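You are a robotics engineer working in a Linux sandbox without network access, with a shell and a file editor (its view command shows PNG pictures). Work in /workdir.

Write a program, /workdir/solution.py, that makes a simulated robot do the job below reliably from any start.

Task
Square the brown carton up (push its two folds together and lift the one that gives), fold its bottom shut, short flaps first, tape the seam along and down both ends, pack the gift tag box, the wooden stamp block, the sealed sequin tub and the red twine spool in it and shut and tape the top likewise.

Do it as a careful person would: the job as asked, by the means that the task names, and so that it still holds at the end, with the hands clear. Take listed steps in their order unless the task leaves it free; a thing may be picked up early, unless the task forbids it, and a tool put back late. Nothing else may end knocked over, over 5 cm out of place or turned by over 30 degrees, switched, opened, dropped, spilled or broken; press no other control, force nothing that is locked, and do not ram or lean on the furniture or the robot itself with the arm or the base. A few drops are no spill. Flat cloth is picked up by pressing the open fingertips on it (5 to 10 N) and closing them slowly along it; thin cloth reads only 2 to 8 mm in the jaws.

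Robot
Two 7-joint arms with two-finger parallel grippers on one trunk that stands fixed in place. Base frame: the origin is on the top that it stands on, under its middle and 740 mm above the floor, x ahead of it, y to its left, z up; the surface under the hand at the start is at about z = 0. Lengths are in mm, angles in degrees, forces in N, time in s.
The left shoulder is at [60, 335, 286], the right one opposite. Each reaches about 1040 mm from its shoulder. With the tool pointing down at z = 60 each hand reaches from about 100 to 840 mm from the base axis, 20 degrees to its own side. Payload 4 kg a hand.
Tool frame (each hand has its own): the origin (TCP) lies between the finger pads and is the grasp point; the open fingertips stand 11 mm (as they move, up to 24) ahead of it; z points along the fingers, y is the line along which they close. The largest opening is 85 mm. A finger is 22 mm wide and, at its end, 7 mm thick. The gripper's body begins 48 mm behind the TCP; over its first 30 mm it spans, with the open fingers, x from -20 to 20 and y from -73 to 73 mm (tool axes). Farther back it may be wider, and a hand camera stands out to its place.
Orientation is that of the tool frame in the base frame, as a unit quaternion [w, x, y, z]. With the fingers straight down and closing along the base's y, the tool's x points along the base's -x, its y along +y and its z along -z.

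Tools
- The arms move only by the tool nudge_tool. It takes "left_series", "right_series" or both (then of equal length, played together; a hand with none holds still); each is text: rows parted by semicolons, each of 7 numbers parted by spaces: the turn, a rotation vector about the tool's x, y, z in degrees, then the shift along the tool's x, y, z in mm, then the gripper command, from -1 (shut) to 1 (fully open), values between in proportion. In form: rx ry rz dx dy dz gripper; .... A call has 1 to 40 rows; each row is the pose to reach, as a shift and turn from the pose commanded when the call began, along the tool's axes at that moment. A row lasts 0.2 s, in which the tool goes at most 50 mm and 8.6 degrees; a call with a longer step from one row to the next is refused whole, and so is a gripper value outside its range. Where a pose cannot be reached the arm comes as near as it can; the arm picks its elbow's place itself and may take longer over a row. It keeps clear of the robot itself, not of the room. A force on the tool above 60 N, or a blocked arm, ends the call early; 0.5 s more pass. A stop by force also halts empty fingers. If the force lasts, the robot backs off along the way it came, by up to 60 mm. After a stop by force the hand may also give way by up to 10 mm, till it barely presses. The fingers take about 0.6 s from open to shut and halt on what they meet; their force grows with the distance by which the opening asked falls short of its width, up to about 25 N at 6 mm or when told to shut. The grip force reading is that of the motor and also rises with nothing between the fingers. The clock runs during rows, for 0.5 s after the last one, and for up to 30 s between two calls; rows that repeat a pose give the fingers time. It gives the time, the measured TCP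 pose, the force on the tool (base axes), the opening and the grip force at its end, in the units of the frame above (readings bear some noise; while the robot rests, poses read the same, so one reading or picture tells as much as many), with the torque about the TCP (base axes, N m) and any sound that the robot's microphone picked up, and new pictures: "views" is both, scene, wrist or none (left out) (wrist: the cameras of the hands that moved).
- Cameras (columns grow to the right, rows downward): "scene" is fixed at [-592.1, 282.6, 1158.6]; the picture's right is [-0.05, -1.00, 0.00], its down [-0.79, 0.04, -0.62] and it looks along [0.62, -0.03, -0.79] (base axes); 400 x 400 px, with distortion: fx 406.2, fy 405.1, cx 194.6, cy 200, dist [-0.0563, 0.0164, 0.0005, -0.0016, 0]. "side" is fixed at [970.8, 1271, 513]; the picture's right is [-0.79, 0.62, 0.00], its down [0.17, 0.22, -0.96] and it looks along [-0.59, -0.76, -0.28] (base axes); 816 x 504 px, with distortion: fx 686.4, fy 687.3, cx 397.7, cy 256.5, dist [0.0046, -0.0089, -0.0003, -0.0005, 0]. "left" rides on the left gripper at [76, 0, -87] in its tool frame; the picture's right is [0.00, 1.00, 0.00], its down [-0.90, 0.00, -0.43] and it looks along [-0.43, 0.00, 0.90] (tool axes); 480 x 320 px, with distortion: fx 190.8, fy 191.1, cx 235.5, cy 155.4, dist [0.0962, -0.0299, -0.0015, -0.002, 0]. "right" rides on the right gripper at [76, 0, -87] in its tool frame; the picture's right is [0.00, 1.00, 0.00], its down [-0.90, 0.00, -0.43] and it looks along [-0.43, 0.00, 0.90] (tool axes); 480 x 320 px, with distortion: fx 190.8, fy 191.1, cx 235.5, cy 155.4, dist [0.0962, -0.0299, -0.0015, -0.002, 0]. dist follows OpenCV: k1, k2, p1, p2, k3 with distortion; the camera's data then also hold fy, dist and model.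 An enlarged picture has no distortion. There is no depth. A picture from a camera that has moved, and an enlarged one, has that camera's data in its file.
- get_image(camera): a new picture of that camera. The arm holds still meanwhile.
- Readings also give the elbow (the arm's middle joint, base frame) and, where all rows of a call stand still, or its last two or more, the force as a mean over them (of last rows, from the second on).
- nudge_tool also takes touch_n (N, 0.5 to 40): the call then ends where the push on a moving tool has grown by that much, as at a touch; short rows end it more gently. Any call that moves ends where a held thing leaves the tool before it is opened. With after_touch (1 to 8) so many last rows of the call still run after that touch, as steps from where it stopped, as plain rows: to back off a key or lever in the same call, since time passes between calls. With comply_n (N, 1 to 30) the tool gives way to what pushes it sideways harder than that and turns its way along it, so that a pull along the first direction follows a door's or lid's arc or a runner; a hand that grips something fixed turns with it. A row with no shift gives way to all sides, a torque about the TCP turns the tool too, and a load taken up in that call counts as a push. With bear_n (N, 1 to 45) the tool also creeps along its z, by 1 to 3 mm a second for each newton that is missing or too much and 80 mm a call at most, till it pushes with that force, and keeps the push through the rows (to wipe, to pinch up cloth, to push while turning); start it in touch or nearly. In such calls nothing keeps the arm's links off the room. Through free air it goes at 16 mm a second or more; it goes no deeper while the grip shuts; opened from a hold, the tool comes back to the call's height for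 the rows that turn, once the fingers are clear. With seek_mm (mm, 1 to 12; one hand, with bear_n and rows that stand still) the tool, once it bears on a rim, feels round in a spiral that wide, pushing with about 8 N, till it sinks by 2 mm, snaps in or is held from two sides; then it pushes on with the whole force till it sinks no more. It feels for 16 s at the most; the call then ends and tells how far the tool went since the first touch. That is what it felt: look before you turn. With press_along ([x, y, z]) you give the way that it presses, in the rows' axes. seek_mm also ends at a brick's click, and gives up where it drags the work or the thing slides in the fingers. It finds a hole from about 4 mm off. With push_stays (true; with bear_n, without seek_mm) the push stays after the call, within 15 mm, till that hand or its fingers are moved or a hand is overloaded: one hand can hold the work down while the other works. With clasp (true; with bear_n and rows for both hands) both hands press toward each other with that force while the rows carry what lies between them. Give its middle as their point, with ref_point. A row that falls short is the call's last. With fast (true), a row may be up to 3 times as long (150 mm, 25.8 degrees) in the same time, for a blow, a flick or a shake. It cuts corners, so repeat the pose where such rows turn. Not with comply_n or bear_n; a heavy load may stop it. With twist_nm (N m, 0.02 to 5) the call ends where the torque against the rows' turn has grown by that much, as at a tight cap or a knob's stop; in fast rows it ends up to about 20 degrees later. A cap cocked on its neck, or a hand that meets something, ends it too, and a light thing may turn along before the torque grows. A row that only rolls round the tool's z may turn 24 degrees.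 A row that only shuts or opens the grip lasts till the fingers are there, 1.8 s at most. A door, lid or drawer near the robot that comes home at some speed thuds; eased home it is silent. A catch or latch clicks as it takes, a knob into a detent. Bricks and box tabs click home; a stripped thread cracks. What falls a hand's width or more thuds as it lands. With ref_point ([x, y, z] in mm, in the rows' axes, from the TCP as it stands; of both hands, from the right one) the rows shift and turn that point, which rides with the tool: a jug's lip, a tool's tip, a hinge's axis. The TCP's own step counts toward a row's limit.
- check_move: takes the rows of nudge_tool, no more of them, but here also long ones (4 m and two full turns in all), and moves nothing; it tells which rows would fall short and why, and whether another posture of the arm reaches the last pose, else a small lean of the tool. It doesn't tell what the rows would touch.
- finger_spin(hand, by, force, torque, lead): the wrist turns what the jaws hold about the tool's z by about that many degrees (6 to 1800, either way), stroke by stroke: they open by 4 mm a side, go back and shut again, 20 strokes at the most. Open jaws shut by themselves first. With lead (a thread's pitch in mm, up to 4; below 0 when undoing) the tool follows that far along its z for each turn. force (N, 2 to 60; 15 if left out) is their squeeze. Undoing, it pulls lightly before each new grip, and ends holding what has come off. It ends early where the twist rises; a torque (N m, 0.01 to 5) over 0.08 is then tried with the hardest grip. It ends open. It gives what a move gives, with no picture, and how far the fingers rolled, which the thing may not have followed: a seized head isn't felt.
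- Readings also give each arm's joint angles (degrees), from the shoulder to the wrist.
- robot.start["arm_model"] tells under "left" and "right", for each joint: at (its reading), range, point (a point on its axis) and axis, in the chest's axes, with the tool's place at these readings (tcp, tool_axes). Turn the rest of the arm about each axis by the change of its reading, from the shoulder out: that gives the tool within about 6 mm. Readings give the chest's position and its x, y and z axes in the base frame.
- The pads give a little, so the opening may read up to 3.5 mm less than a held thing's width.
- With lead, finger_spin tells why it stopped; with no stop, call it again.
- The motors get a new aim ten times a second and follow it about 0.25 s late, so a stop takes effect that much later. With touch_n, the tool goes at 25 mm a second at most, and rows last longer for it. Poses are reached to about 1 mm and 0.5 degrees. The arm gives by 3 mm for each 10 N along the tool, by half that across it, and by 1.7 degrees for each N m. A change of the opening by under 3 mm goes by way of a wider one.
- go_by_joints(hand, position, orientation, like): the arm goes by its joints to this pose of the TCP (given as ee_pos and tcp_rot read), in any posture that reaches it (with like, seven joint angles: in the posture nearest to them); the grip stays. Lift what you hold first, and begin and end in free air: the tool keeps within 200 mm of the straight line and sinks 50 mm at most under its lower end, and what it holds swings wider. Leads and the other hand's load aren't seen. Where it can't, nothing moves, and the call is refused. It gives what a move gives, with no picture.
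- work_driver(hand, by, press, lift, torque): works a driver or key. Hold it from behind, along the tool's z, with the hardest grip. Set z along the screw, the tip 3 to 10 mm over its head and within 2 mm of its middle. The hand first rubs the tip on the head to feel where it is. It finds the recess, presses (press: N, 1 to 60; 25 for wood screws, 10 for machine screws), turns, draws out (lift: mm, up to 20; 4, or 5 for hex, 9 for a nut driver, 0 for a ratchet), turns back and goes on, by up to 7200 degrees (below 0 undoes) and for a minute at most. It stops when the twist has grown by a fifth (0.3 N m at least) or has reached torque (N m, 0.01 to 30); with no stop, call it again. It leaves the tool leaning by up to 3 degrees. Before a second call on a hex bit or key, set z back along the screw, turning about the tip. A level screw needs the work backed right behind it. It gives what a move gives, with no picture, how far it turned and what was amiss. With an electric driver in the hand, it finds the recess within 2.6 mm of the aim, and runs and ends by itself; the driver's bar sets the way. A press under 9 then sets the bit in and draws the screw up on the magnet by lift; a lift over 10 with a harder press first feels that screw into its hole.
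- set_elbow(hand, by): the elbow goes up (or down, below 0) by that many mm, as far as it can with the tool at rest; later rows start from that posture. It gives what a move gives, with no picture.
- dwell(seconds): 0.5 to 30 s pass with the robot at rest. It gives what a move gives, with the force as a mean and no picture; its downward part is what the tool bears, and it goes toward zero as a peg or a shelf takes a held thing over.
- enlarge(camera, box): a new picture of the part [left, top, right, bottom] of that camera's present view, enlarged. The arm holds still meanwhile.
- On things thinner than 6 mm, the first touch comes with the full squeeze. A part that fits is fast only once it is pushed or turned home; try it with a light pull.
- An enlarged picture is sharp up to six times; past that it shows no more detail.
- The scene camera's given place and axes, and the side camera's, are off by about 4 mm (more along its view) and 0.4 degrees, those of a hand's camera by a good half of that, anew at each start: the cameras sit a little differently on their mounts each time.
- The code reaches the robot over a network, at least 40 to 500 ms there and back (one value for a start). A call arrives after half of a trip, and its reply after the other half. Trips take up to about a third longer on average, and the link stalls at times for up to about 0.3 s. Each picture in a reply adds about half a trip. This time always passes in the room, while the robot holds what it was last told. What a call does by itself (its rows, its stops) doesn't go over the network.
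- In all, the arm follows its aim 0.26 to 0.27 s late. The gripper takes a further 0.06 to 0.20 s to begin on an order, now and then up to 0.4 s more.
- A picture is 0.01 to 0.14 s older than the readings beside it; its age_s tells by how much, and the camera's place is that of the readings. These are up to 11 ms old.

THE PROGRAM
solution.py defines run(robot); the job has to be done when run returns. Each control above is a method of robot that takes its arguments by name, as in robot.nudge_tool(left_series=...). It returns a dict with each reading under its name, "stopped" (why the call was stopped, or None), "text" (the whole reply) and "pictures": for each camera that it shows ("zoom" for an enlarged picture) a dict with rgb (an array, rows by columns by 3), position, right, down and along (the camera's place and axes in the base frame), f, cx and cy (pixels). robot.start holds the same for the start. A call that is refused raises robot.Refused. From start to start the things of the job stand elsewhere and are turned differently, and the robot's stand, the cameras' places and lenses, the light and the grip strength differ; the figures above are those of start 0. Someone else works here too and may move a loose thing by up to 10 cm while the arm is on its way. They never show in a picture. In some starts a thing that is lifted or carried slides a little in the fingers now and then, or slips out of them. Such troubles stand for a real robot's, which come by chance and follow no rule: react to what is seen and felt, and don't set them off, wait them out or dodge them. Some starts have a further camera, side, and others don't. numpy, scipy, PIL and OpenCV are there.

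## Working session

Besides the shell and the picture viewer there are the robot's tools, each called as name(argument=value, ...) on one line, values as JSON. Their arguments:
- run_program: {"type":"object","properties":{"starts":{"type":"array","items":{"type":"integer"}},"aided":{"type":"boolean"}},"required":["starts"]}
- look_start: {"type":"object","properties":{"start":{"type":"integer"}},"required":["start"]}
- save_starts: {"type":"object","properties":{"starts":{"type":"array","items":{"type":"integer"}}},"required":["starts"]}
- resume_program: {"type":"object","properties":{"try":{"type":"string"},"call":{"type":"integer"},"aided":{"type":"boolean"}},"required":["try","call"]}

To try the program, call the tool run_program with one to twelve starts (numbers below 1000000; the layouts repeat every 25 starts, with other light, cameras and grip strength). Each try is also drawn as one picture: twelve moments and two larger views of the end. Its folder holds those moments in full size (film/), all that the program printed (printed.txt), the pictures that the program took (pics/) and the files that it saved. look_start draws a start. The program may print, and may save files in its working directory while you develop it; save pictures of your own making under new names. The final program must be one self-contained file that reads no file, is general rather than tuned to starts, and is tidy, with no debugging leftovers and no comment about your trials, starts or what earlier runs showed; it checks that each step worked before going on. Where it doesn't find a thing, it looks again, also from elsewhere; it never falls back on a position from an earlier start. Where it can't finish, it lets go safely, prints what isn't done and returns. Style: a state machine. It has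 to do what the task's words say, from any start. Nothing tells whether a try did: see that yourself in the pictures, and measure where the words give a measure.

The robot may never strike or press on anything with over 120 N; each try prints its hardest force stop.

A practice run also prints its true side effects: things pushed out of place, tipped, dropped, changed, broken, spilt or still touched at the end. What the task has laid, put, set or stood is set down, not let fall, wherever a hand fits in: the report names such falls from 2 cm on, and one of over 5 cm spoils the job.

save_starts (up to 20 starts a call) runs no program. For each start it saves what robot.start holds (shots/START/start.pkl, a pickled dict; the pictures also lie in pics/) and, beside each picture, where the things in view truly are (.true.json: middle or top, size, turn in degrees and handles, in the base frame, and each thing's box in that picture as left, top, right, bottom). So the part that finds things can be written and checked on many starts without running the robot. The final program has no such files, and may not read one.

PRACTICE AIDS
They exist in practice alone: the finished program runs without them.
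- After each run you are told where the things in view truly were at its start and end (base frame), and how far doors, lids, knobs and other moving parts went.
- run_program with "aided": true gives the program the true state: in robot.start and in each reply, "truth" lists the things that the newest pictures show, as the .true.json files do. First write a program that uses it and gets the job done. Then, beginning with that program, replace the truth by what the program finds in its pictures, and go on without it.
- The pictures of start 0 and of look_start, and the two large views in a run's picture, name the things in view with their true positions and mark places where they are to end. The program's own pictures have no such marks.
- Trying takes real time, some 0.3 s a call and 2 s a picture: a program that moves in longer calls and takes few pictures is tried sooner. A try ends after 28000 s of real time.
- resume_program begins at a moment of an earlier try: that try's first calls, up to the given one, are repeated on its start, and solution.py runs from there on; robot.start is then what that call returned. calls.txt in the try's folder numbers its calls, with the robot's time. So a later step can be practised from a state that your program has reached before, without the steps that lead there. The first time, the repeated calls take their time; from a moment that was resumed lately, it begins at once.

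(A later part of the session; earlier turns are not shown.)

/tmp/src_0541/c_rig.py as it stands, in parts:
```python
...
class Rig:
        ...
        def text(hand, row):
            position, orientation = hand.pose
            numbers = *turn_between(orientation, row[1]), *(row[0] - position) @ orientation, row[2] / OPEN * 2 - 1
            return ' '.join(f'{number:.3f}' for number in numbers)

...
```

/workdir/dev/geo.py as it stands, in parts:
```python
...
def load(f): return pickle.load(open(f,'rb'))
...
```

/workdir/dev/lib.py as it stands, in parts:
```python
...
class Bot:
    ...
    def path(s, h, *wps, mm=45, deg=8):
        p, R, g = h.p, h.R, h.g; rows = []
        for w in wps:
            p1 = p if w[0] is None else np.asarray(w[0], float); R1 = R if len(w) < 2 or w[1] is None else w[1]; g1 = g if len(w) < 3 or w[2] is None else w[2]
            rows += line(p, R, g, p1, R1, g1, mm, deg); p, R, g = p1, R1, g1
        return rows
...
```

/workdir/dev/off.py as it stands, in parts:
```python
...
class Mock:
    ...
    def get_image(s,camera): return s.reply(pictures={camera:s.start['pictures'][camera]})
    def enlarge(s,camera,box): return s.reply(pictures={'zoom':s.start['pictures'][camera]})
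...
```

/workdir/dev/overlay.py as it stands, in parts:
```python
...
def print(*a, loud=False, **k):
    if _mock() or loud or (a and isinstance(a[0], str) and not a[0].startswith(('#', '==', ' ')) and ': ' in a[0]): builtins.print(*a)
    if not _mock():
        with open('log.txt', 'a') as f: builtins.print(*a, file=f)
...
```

View /workdir/runs/085_start323/film.png

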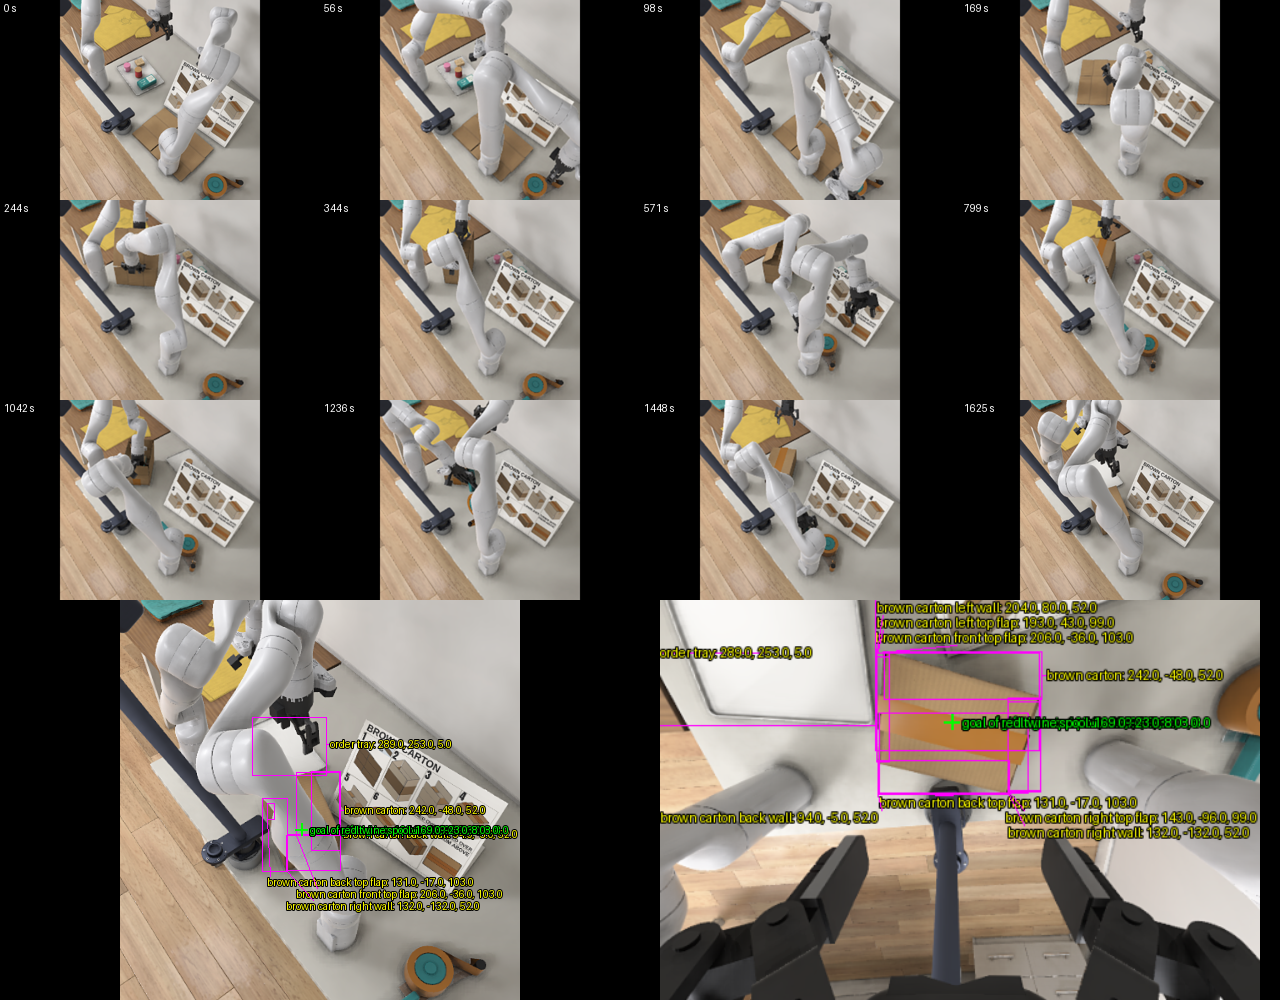

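```bash
cd /workdir && sed -n '/def check_tape/,/def seek_item/p' solution.py; for s in 323 314; do ls runs/085_start$s/pics/*.png | xargs -n1 basename | tr '\n' ' '; echo; done; sed -n '1,5p' runs/085_start323/calls.txt | cut -c1-200
```

```text
    def check_tape(self):
        """Looks at each end of the carton: the tape has to lie along the seam and down the end wall."""
        carton, lid = self.carton, STANCES[self.stance][0] + LID
        sound = min(self.flaps[2:]) > 75
        for hand, side in ((self.left, 1), (self.right, -1)):
            corner = carton.at(side * HALF_LENGTH, 0, lid)
            seam = carton.place([(side * x, 0, lid + 2) for x in range(0, 105, 8)])
            tail = carton.place([(side * (HALF_LENGTH + 2), 0, lid - down) for down in range(8, 37, 4)])
            poses = [view_from(corner, distance, carton.yaw + 90 - side * turn, lean)
                     for lean, turn, distance in itertools.product((30, 20), (90, 65, 115), (250, 200))]
            sight = self.look('end of the carton', [(hand, corner, poses)], lambda sight: sight)
            sound = sound and all(taped(sight, points, carton.y * 48) for points in (seam, tail))
        self.unchecked = False
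        if not sound:
            print(f'check_tape: the tape is not seen all along the {SHUTTING[self.stance]} seam and down its ends')
        if sound or self.strokes > 2 and min(self.flaps[2:]) > 75:
            self.done.append(SHUTTING[self.stance])
            self.strokes, self.gun_rest = 0, None if 'top' in self.done else self.gun_rest
        return 'review'

    # ------------------------------------------------------------------ states: packing and tidying

    def seek_item(self):
000_left.png 000_right.png 000_scene.png 000_side.png 005_left.png 019_left.png 027_right.png 031_left.png 055_left.png 060_right.png 079_left.png 092_left.png 121_left.png 142_left.png 149_left.png 162_left.png 196_left.png 201_right.png 230_right.png 232_left.png 237_left.png 247_right.png 252_left.png 254_right.png 257_left.png 307_left.png 309_left.png 311_left.png 317_right.png 319_left.png 333_left.png 335_left.png 348_left.png 358_left.png 360_left.png 368_left.png 373_left.png 376_left.png 392_left.png 394_left.png 396_left.png 409_left.png 412_left.png 415_left.png 428_left.png 431_left.png 433_left.png 444_left.png 453_left.png 483_left.png 488_left.png 500_right.png 506_left.png 508_right.png 512_left.png 561_left.png 566_left.png 569_left.png 572_right.png 581_right.png 602_right.png 605_left.png 621_right.png 623_left.png 646_left.png 
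000_left.png 000_right.png 000_scene.png 000_side.png 003_left.png 009_left.png 016_left.png 022_left.png 035_left.png 040_left.png 055_left.png 068_left.png 096_left.png 107_left.png 114_left.png 126_left.png 162_left.png 167_left.png 178_right.png 183_left.png 227_left.png 233_left.png 235_left.png 242_right.png 244_left.png 256_left.png 258_left.png 267_left.png 279_left.png 281_left.png 288_left.png 290_left.png 293_left.png 309_left.png 311_left.png 314_left.png 325_left.png 328_left.png 332_left.png 344_left.png 347_left.png 349_left.png 361_left.png 369_left.png 404_left.png 408_left.png 415_right.png 420_left.png 466_left.png 475_left.png 478_left.png 480_right.png 483_left.png 490_left.png 492_left.png 501_left.png 
1 1.5 s nudge_tool
2 10.1 s nudge_tool
3 11.4 s go_by_joints
4 11.6 s get_image
5 16.8 s nudge_tool
```

```bash
cd /workdir && cat > dev/ends.py <<'EOF'
import sys,glob,json,os,numpy as np
from PIL import Image, ImageDraw
def lean(f):
    d=json.load(open(f[:-4]+'.json')); a=d.get('along') or d.get('camera',{}).get('along')
    return np.degrees(np.arccos(-a[2]))
rows=[]
for run in sys.argv[1:]:
    fs=sorted(f for f in glob.glob(f'/workdir/runs/{run}/pics/*.png') if not os.path.basename(f).startswith('000') and f.endswith(('left.png','right.png')))
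    L=[lean(f) for f in fs]
    ok=lambda l: min(abs(l-30),abs(l-20))<1.5
    pairs=[(fs[i],fs[i+1]) for i in range(len(fs)-1) if fs[i].endswith('left.png') and fs[i+1].endswith('right.png') and ok(L[i]) and ok(L[i+1])]
    print(run,[(os.path.basename(a)[:3],os.path.basename(b)[:3]) for a,b in pairs])
    rows.append((run,[f for p in (pairs[:1]+pairs[-1:]) for f in p]))
w,h=330,260
W=Image.new('RGB',(w*4,h*len(rows)))
for r,(run,fs) in enumerate(rows):
    for c,f in enumerate(fs):
        im=Image.open(f).convert('RGB').crop((115,50,355,240)).resize((w,h),Image.LANCZOS); W.paste(im,(c*w,r*h))
        d=ImageDraw.Draw(W); t=run[-3:]+' '+os.path.basename(f)[:-4]; d.rectangle((c*w,r*h,c*w+6*len(t)+4,r*h+12),fill='black'); d.text((c*w+2,r*h),t,fill='yellow')
W.save('/workdir/dev/m.png')
EOF
python3 dev/ends.py 085_start{323,314,306,312,316,305}
```

```text
085_start323 []
085_start314 []
085_start306 []
085_start312 []
085_start316 []
085_start305 []
```

View /workdir/dev/m.png

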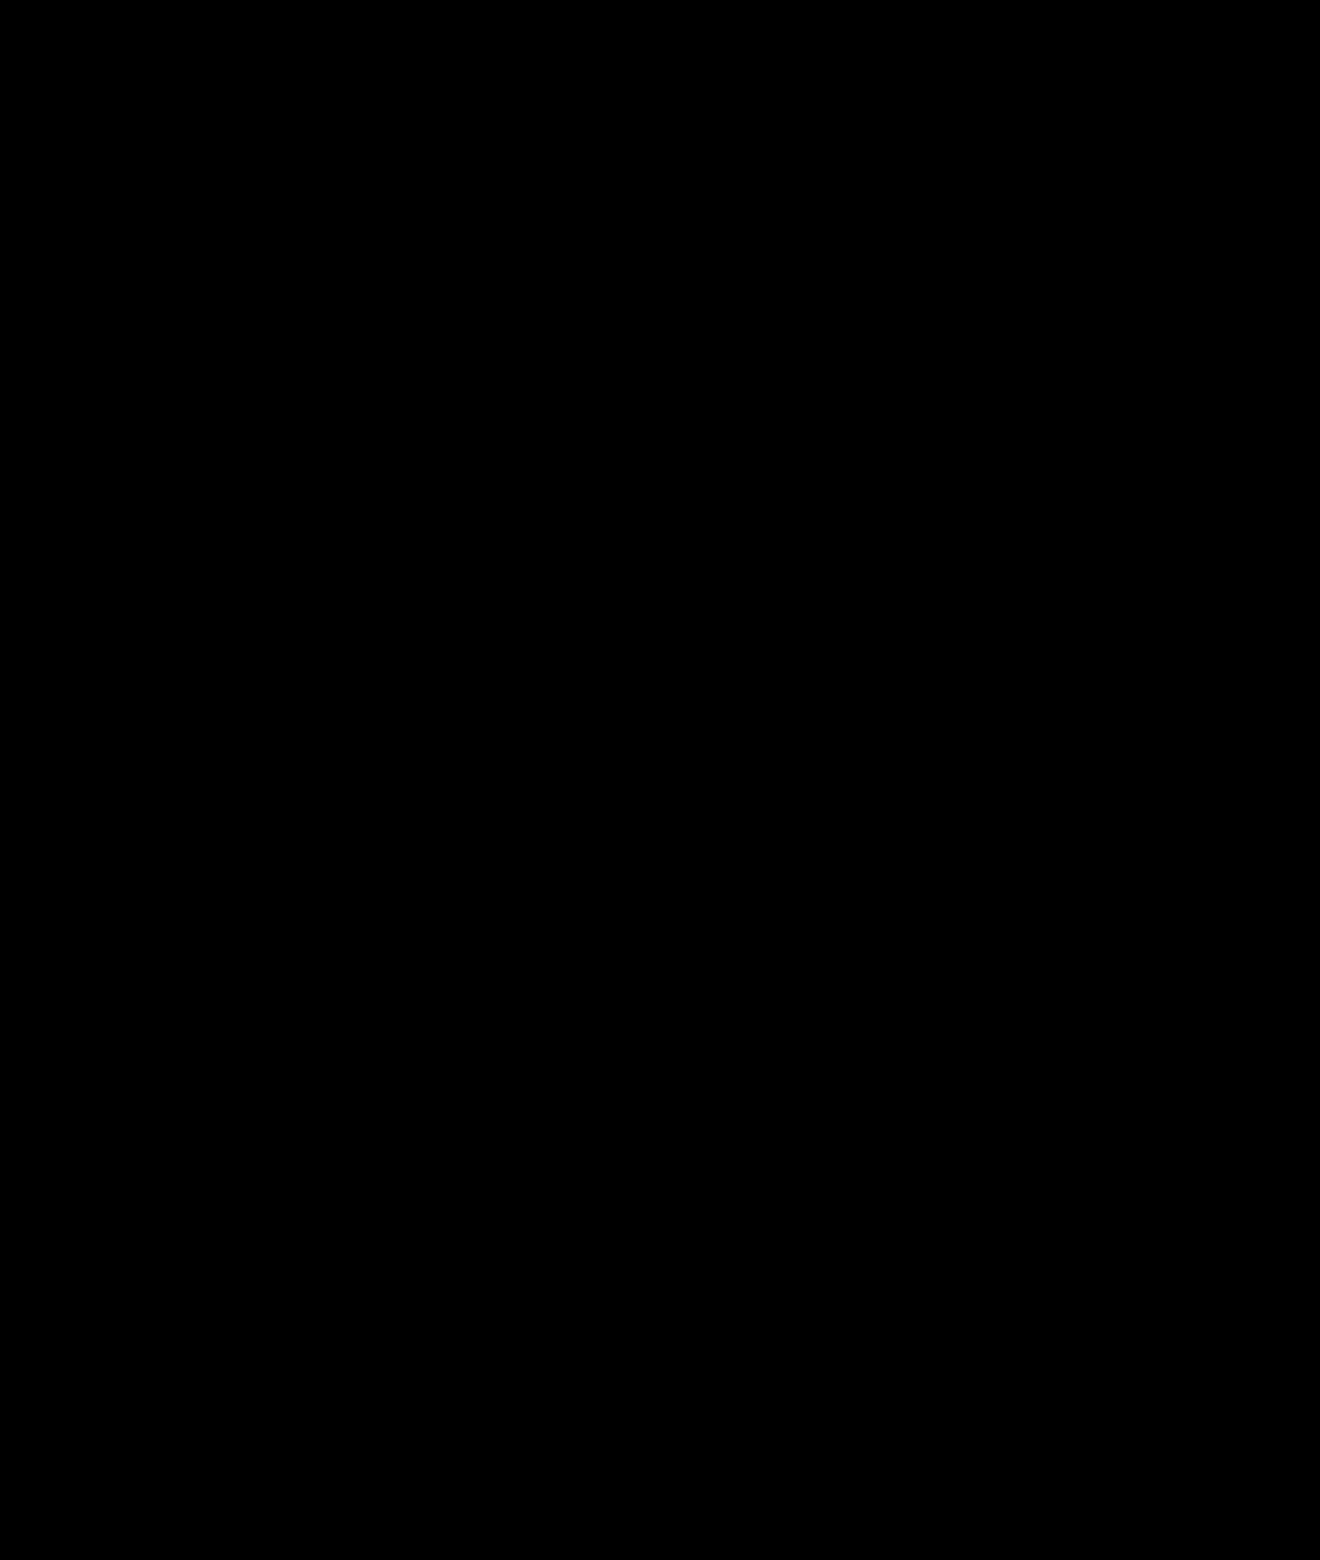

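```bash
cd /workdir && sed -n '/^def view_from/,/^def /p' solution.py | head -14; python3 - <<'EOF'
import json,numpy as np
for n in ['235_left','242_right','244_left','167_left','178_right','408_left','415_right','478_left','480_right']:
    d=json.load(open(f'/workdir/runs/085_start314/pics/{n}.json')); a=d['along']; print(n,np.round(d['position']),round(np.degrees(np.arccos(-a[2])),1))
EOF
```

```text
def view_from(target, distance, side, lean=0):
    """The pose from which the hand's camera looks down on target, past the open fingers, from that side."""
    orientation = leaning(heading(side), lean)
    camera = target + distance * (UP * cos(lean + 14) + heading(side) * sin(lean + 14))
    return camera - orientation @ HAND_CAMERA, orientation, OPEN


def grip_pose(spot, point, turn, opening):
235_left [516. 438. 322.] 55.6
242_right [101.  90. 359.] 55.5
244_left [378. 325. 556.] 25.7
167_left [-274.  -32.  334.] 24.4
178_right [263. 138. 525.] 40.6
408_left [-271.  -32.  335.] 24.5
415_right [263. 139. 450.] 40.5
478_left [537. 473. 284.] 55.4
480_right [114.  87. 284.] 55.4
```

```bash
cd /workdir && sed -i 's/min(abs(l-30),abs(l-20))/min(abs(l-55.5),abs(l-45.5))/; s/crop((115,50,355,240))/crop((135,30,335,188))/; s/w,h=330,260/w,h=300,237/' dev/ends.py && python3 dev/ends.py 085_start{323,314,306,312,316,305}
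```

```text
085_start323 [('311', '317'), ('569', '572')]
085_start314 [('235', '242'), ('478', '480')]
085_start306 [('298', '303'), ('564', '569')]
085_start312 [('394', '396'), ('630', '634')]
085_start316 [('309', '312'), ('553', '555')]
085_start305 [('268', '270'), ('517', '525')]
```

View /workdir/dev/m.png

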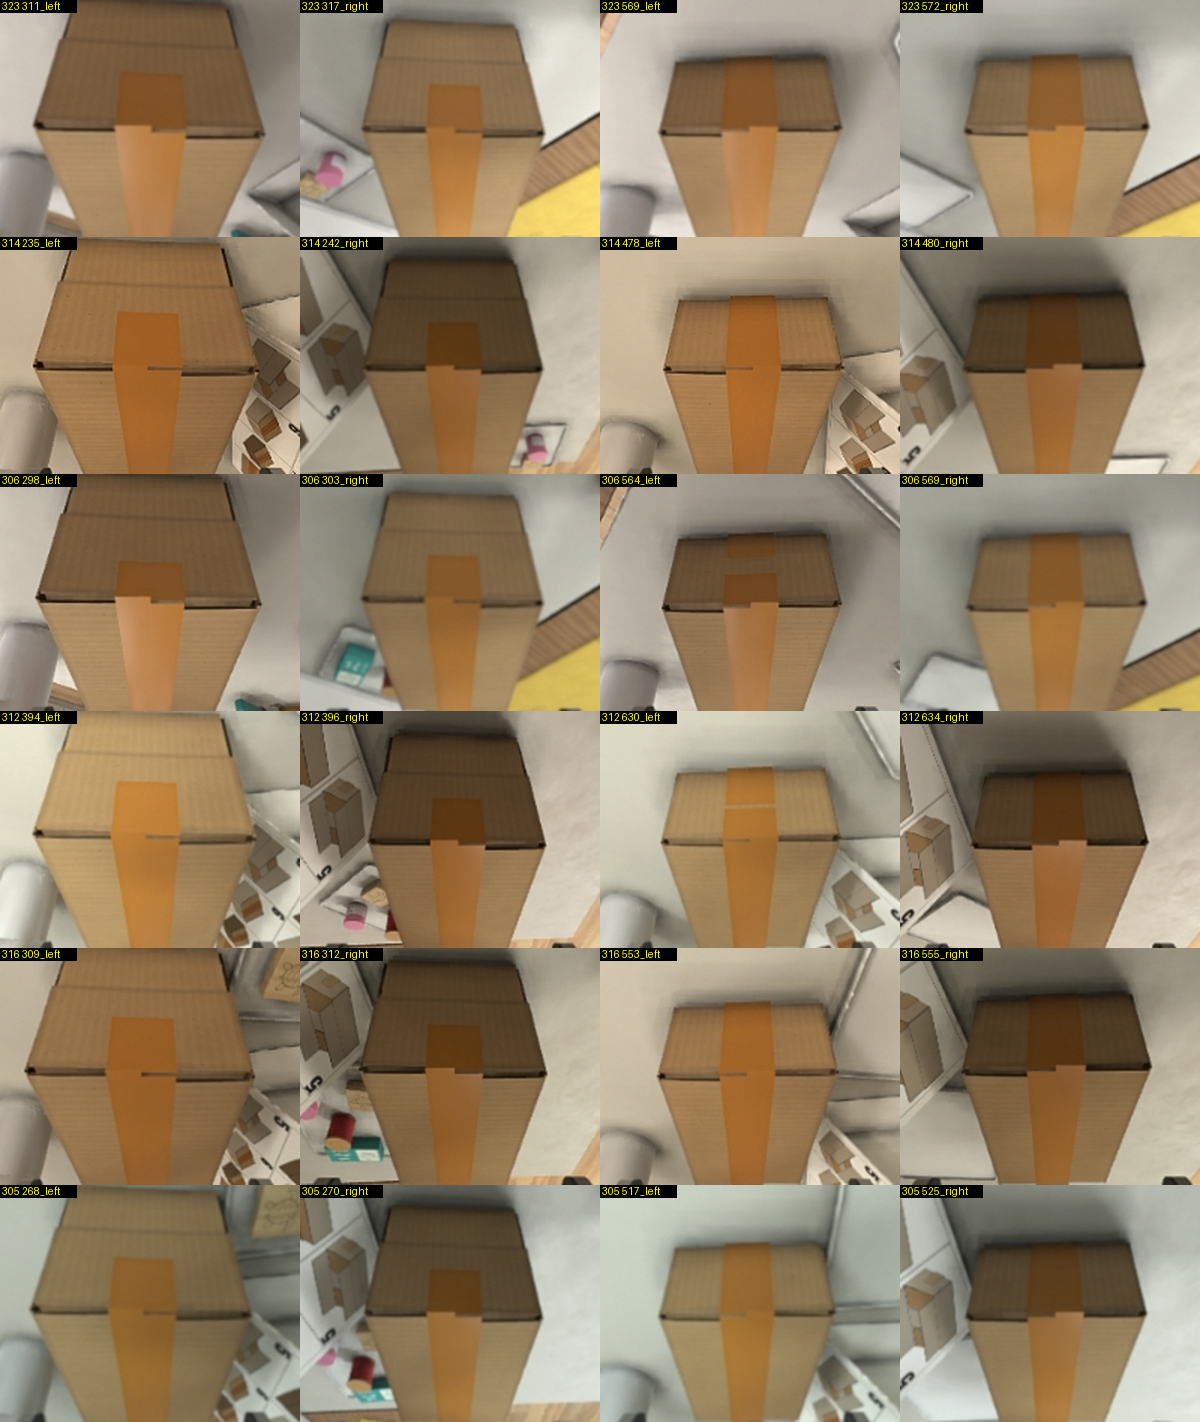

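```bash
cd /workdir && python3 dev/ends.py 085_start{302,303,307,311,315,318}
```

```text
085_start302 [('275', '277'), ('527', '533')]
085_start303 [('235', '238'), ('467', '473')]
085_start307 [('250', '252'), ('491', '493')]
085_start311 [('224', '227'), ('468', '471')]
085_start315 [('368', '371'), ('614', '620')]
085_start318 [('272', '274'), ('508', '512')]
```

View /workdir/dev/m.png

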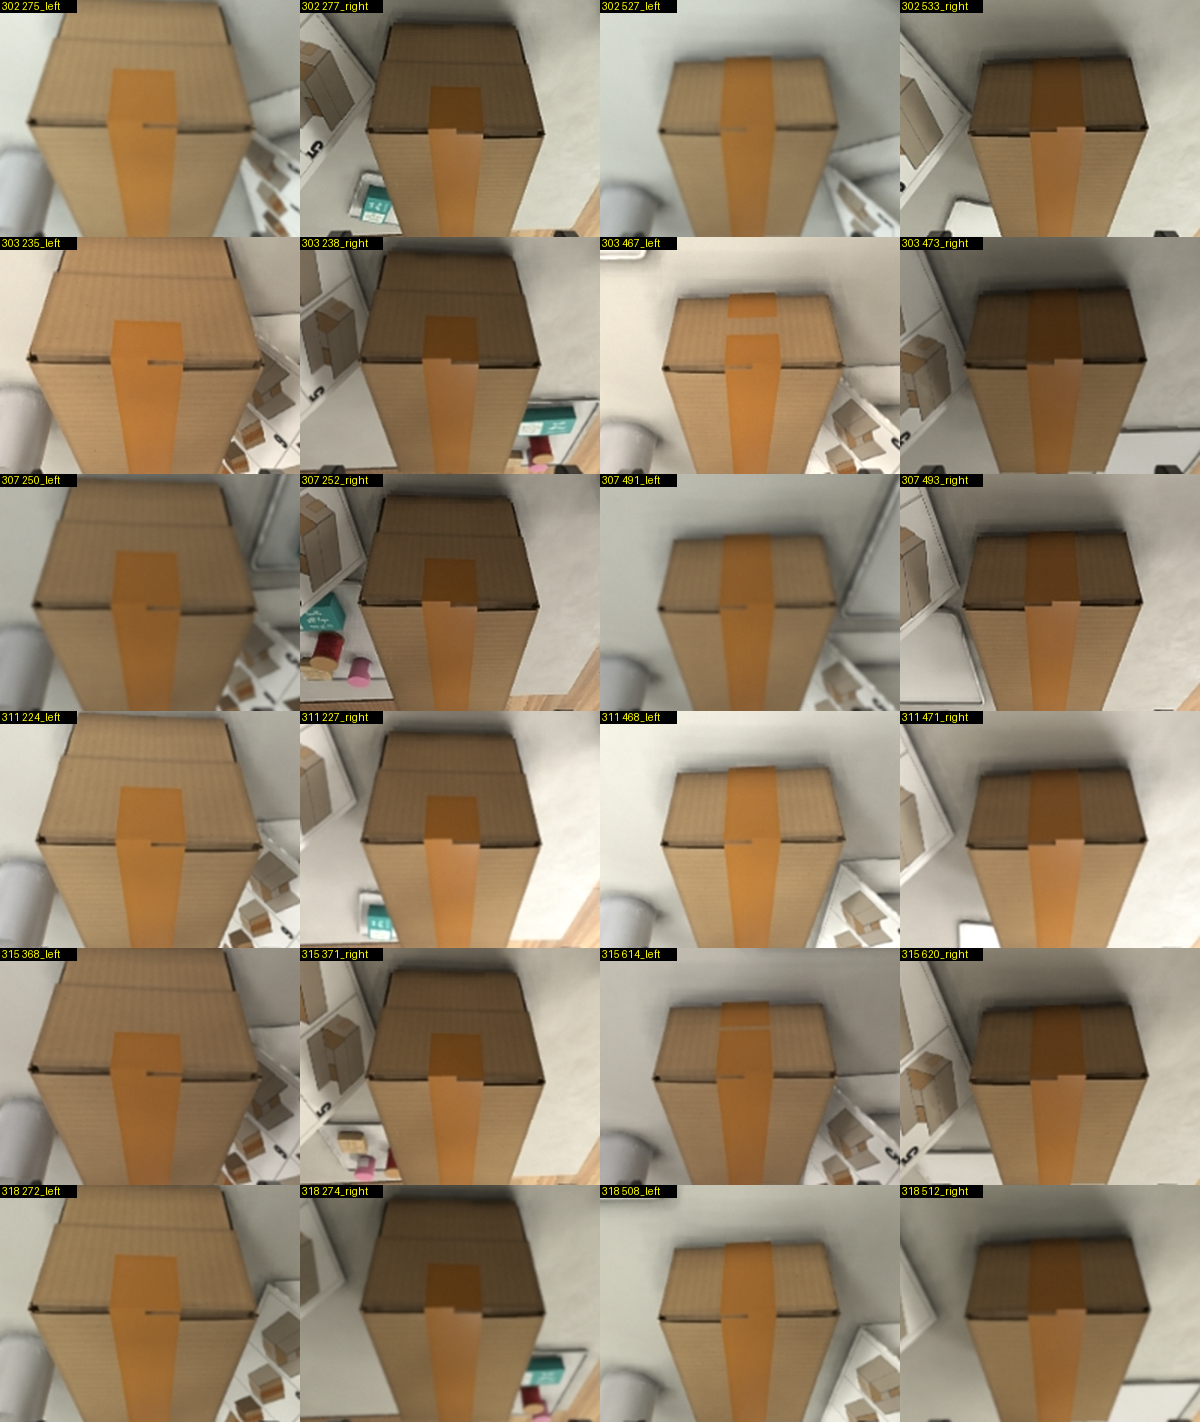

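```bash
cd /workdir && python3 - <<'EOF'
from PIL import Image, ImageDraw
fs=['runs/085_start323/pics/444_left.png','runs/085_start323/pics/453_left.png','runs/085_start323/pics/646_left.png','runs/085_start323/pics/000_scene.png']
W=Image.new('RGB',(1280,860))
for k,f in enumerate(fs[:3]):
    W.paste(Image.open(f).convert('RGB').resize((640,427),Image.LANCZOS),(k%2*640,k//2*430))
im=Image.open('runs/085_start306/film/11_1529s.png') if False else None
import glob
f=sorted(glob.glob('runs/085_start306/film/*'))[0]
W.paste(Image.open(f).convert('RGB').crop((330,110,530,310)).resize((430,430),Image.LANCZOS),(640,430))
W.save('dev/m.png')
EOF
ls dev/*.png | head -40; grep -n "^TAIL" solution.py
```

```text
dev/m.png
dev/m2.png
1227:TAIL = 48                               # how far the tape goes down each end wall
```

View /workdir/dev/m.png

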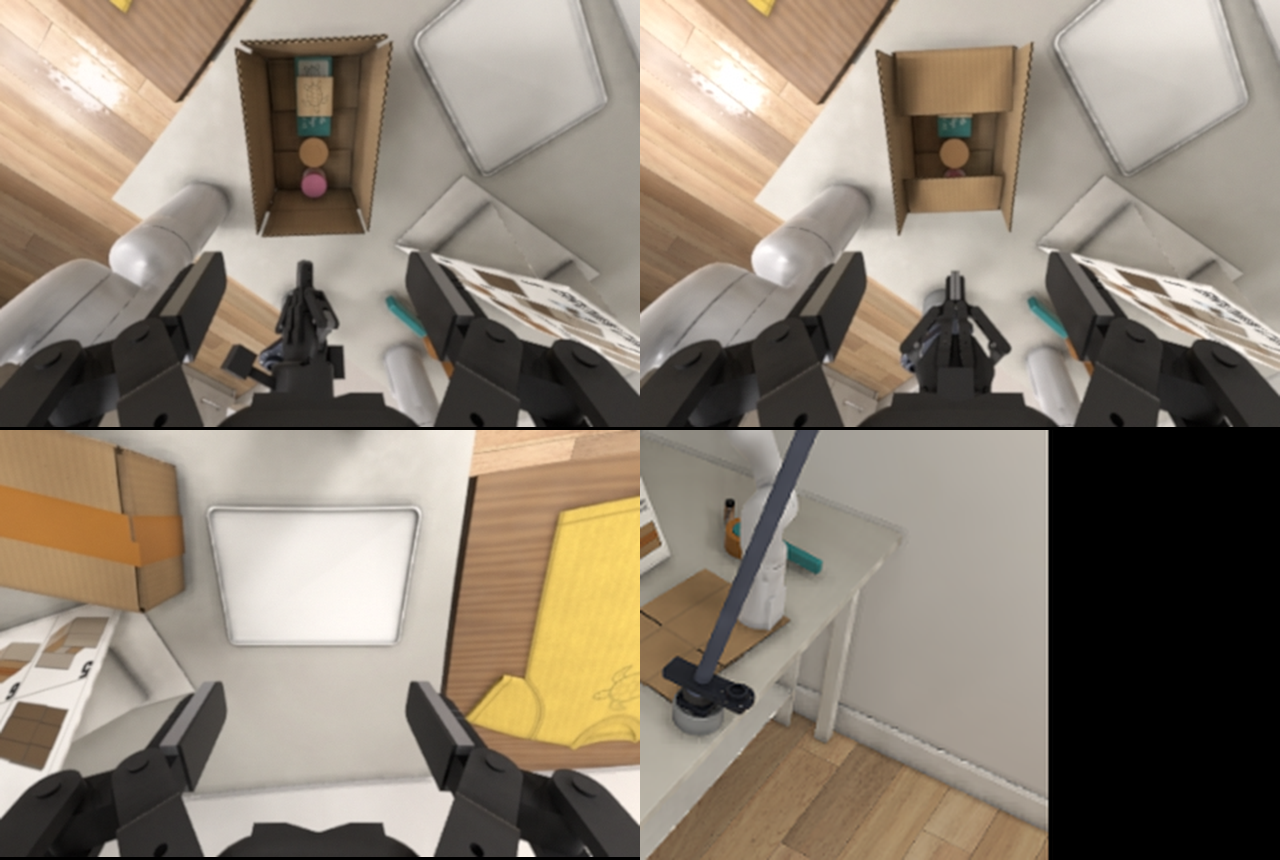

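```bash
cd /workdir && ls runs/*/pics/*zoom*.png 2>/dev/null | head -20; ls runs | head -12
```

```text
runs/049_start13/pics/079_zoom.png
runs/049_start13/pics/082_zoom.png
runs/050_start13/pics/081_zoom.png
runs/050_start13/pics/083_zoom.png
runs/050_start13/pics/085_zoom.png
runs/050_start13/pics/088_zoom.png
runs/050_start13/pics/090_zoom.png
runs/050_start13/pics/095_zoom.png
runs/050_start13/pics/133_zoom.png
runs/052_start13/pics/158_zoom.png
runs/052_start13/pics/160_zoom.png
runs/052_start13/pics/162_zoom.png
runs/052_start13/pics/164_zoom.png
runs/052_start13/pics/166_zoom.png
runs/052_start13/pics/168_zoom.png
runs/052_start13/pics/170_zoom.png
runs/053_start13/pics/146_zoom.png
runs/053_start13/pics/161_zoom.png
runs/053_start13/pics/173_zoom.png
runs/053_start13/pics/175_zoom.png
004_start6
005_start3
006_start3
007_start3
008_start3
009_start0
009_start11
009_start4
010_start3
011_start3
012_start3
013_start3
```

```bash
cd /workdir && cp solution.py /tmp/sol_0541.py && cat > solution.py <<'EOF'
import numpy as np
from PIL import Image
def run(robot):
    v = robot.get_image(camera='scene')['pictures']['scene']
    p = np.array([408, -210, 133.]) - np.array(v['position'])
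    x, y, z = p @ np.array(v['right']), p @ np.array(v['down']), p @ np.array(v['along'])
    c, r = v['cx'] + v['f'] * x / z, v['cy'] + v['f'] * y / z
    z = robot.enlarge(camera='scene', box=[int(c - 70), int(r - 70), int(min(c + 70, 399)), int(r + 70)])
    Image.fromarray(np.uint8(z['pictures']['zoom']['rgb'])).save('leaflet.png')
EOF
sed -n '250,262p' runs/085_start323/calls.txt | head -3; grep -n "" runs/085_start323/calls.txt | sed -n '8,12p'
```

```text
250 693.9 s nudge_tool
251 698.9 s nudge_tool
252 700.6 s go_by_joints
8:8 24.7 s go_by_joints
9:9 25.6 s nudge_tool
10:10 27.9 s go_by_joints
11:11 29.8 s nudge_tool
12:12 31.9 s go_by_joints
```

resume_program(try="085_start323", call=1)

```text
start 323: the program ran to its end; ended at 2 s after 2 calls; force stops 0; side effects: none; picture: runs/086_start323/film.png
truly, at the start (base frame, mm): brown carton middle [151.0, -161.0, 2.0], turned -84.0 degrees; gift tag box middle [289.0, 165.0, 20.0], turned 177.0 degrees; brown carton inside top [106.0, -165.0, 79.0], turned -84.0 degrees; wooden stamp block middle [352.0, 329.0, 16.0], turned 170.0 degrees; sealed sequin tub middle [259.0, 334.0, 29.0], turned 174.0 degrees; red twine spool middle [288.0, 251.0, 34.0], turned -6.0 degrees; carton leaflet middle [408.0, -210.0, 133.0], turned -78.0 degrees; order tray middle [299.0, 255.0, 5.0], turned 174.0 degrees; brown carton front top flap middle [239.0, -152.0, 2.0], turned to 0.0 degrees (shut 90.0, open 0.0); brown carton left top flap middle [232.0, -118.0, 8.0], turned to 0.0 degrees (shut 90.0, open 0.0); brown carton back top flap middle [254.0, -301.0, 11.0], turned to 0.0 degrees (shut 90.0, open 0.0); brown carton left wall middle [147.0, -126.0, 8.0], turned to 2.0 degrees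 (shut 90.0, open 0.0); brown carton back wall middle [166.0, -310.0, 11.0], turned to 178.0 degrees (shut 90.0, open 0.0)
truly, at the end (base frame, mm): brown carton middle [151.0, -161.0, 2.0], turned -84.0 degrees; gift tag box middle [289.0, 165.0, 20.0], turned 177.0 degrees; brown carton inside top [106.0, -165.0, 79.0], turned -84.0 degrees; wooden stamp block middle [352.0, 329.0, 16.0], turned 170.0 degrees; sealed sequin tub middle [259.0, 334.0, 29.0], turned 174.0 degrees; red twine spool middle [288.0, 251.0, 34.0], turned -6.0 degrees; carton leaflet middle [408.0, -210.0, 133.0], turned -78.0 degrees; brown carton front top flap middle [239.0, -152.0, 2.0], turned to 0.0 degrees (shut 90.0, open 0.0); brown carton left top flap middle [232.0, -118.0, 8.0], turned to 0.0 degrees (shut 90.0, open 0.0); brown carton back top flap middle [254.0, -301.0, 11.0], turned to 0.0 degrees (shut 90.0, open 0.0); order tray middle [299.0, 255.0, 5.0], turned 174.0 degrees; brown carton left wall middle [147.0, -126.0, 8.0], turned to 2.0 degrees (shut 90.0, open 0.0); brown carton back wall middle [166.0, -310.0, 11.0], turned to 178.0 degrees (shut 90.0, open 0.0)
truly, parts that move: brown carton front top flap turns from 90 (shut) to 0 (open) degrees: 0 at the start, 0 to 0 on the way, 0 at the end; brown carton left top flap turns from 90 (shut) to 0 (open) degrees: 0 at the start, 0 to 0 on the way, 0 at the end; brown carton back top flap turns from 90 (shut) to 0 (open) degrees: 0 at the start, 0 to 0 on the way, 0 at the end; brown carton left wall turns from 90 (shut) to 0 (open) degrees: 2 at the start, 2 to 2 on the way, 2 at the end; brown carton back wall turns from 90 (shut) to 0 (open) degrees: 178 at the start, 178 to 178 on the way, 178 at the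 end
```

```bash
cd /workdir && cp /tmp/sol_0541.py solution.py && cmp solution.py runs/085_start323/solution.py && ls runs/086*/ && cp runs/086*/leaflet.png dev/m.png
```

```text
calls.txt
film
film.png
leaflet.png
pics
printed.txt
solution.py
```

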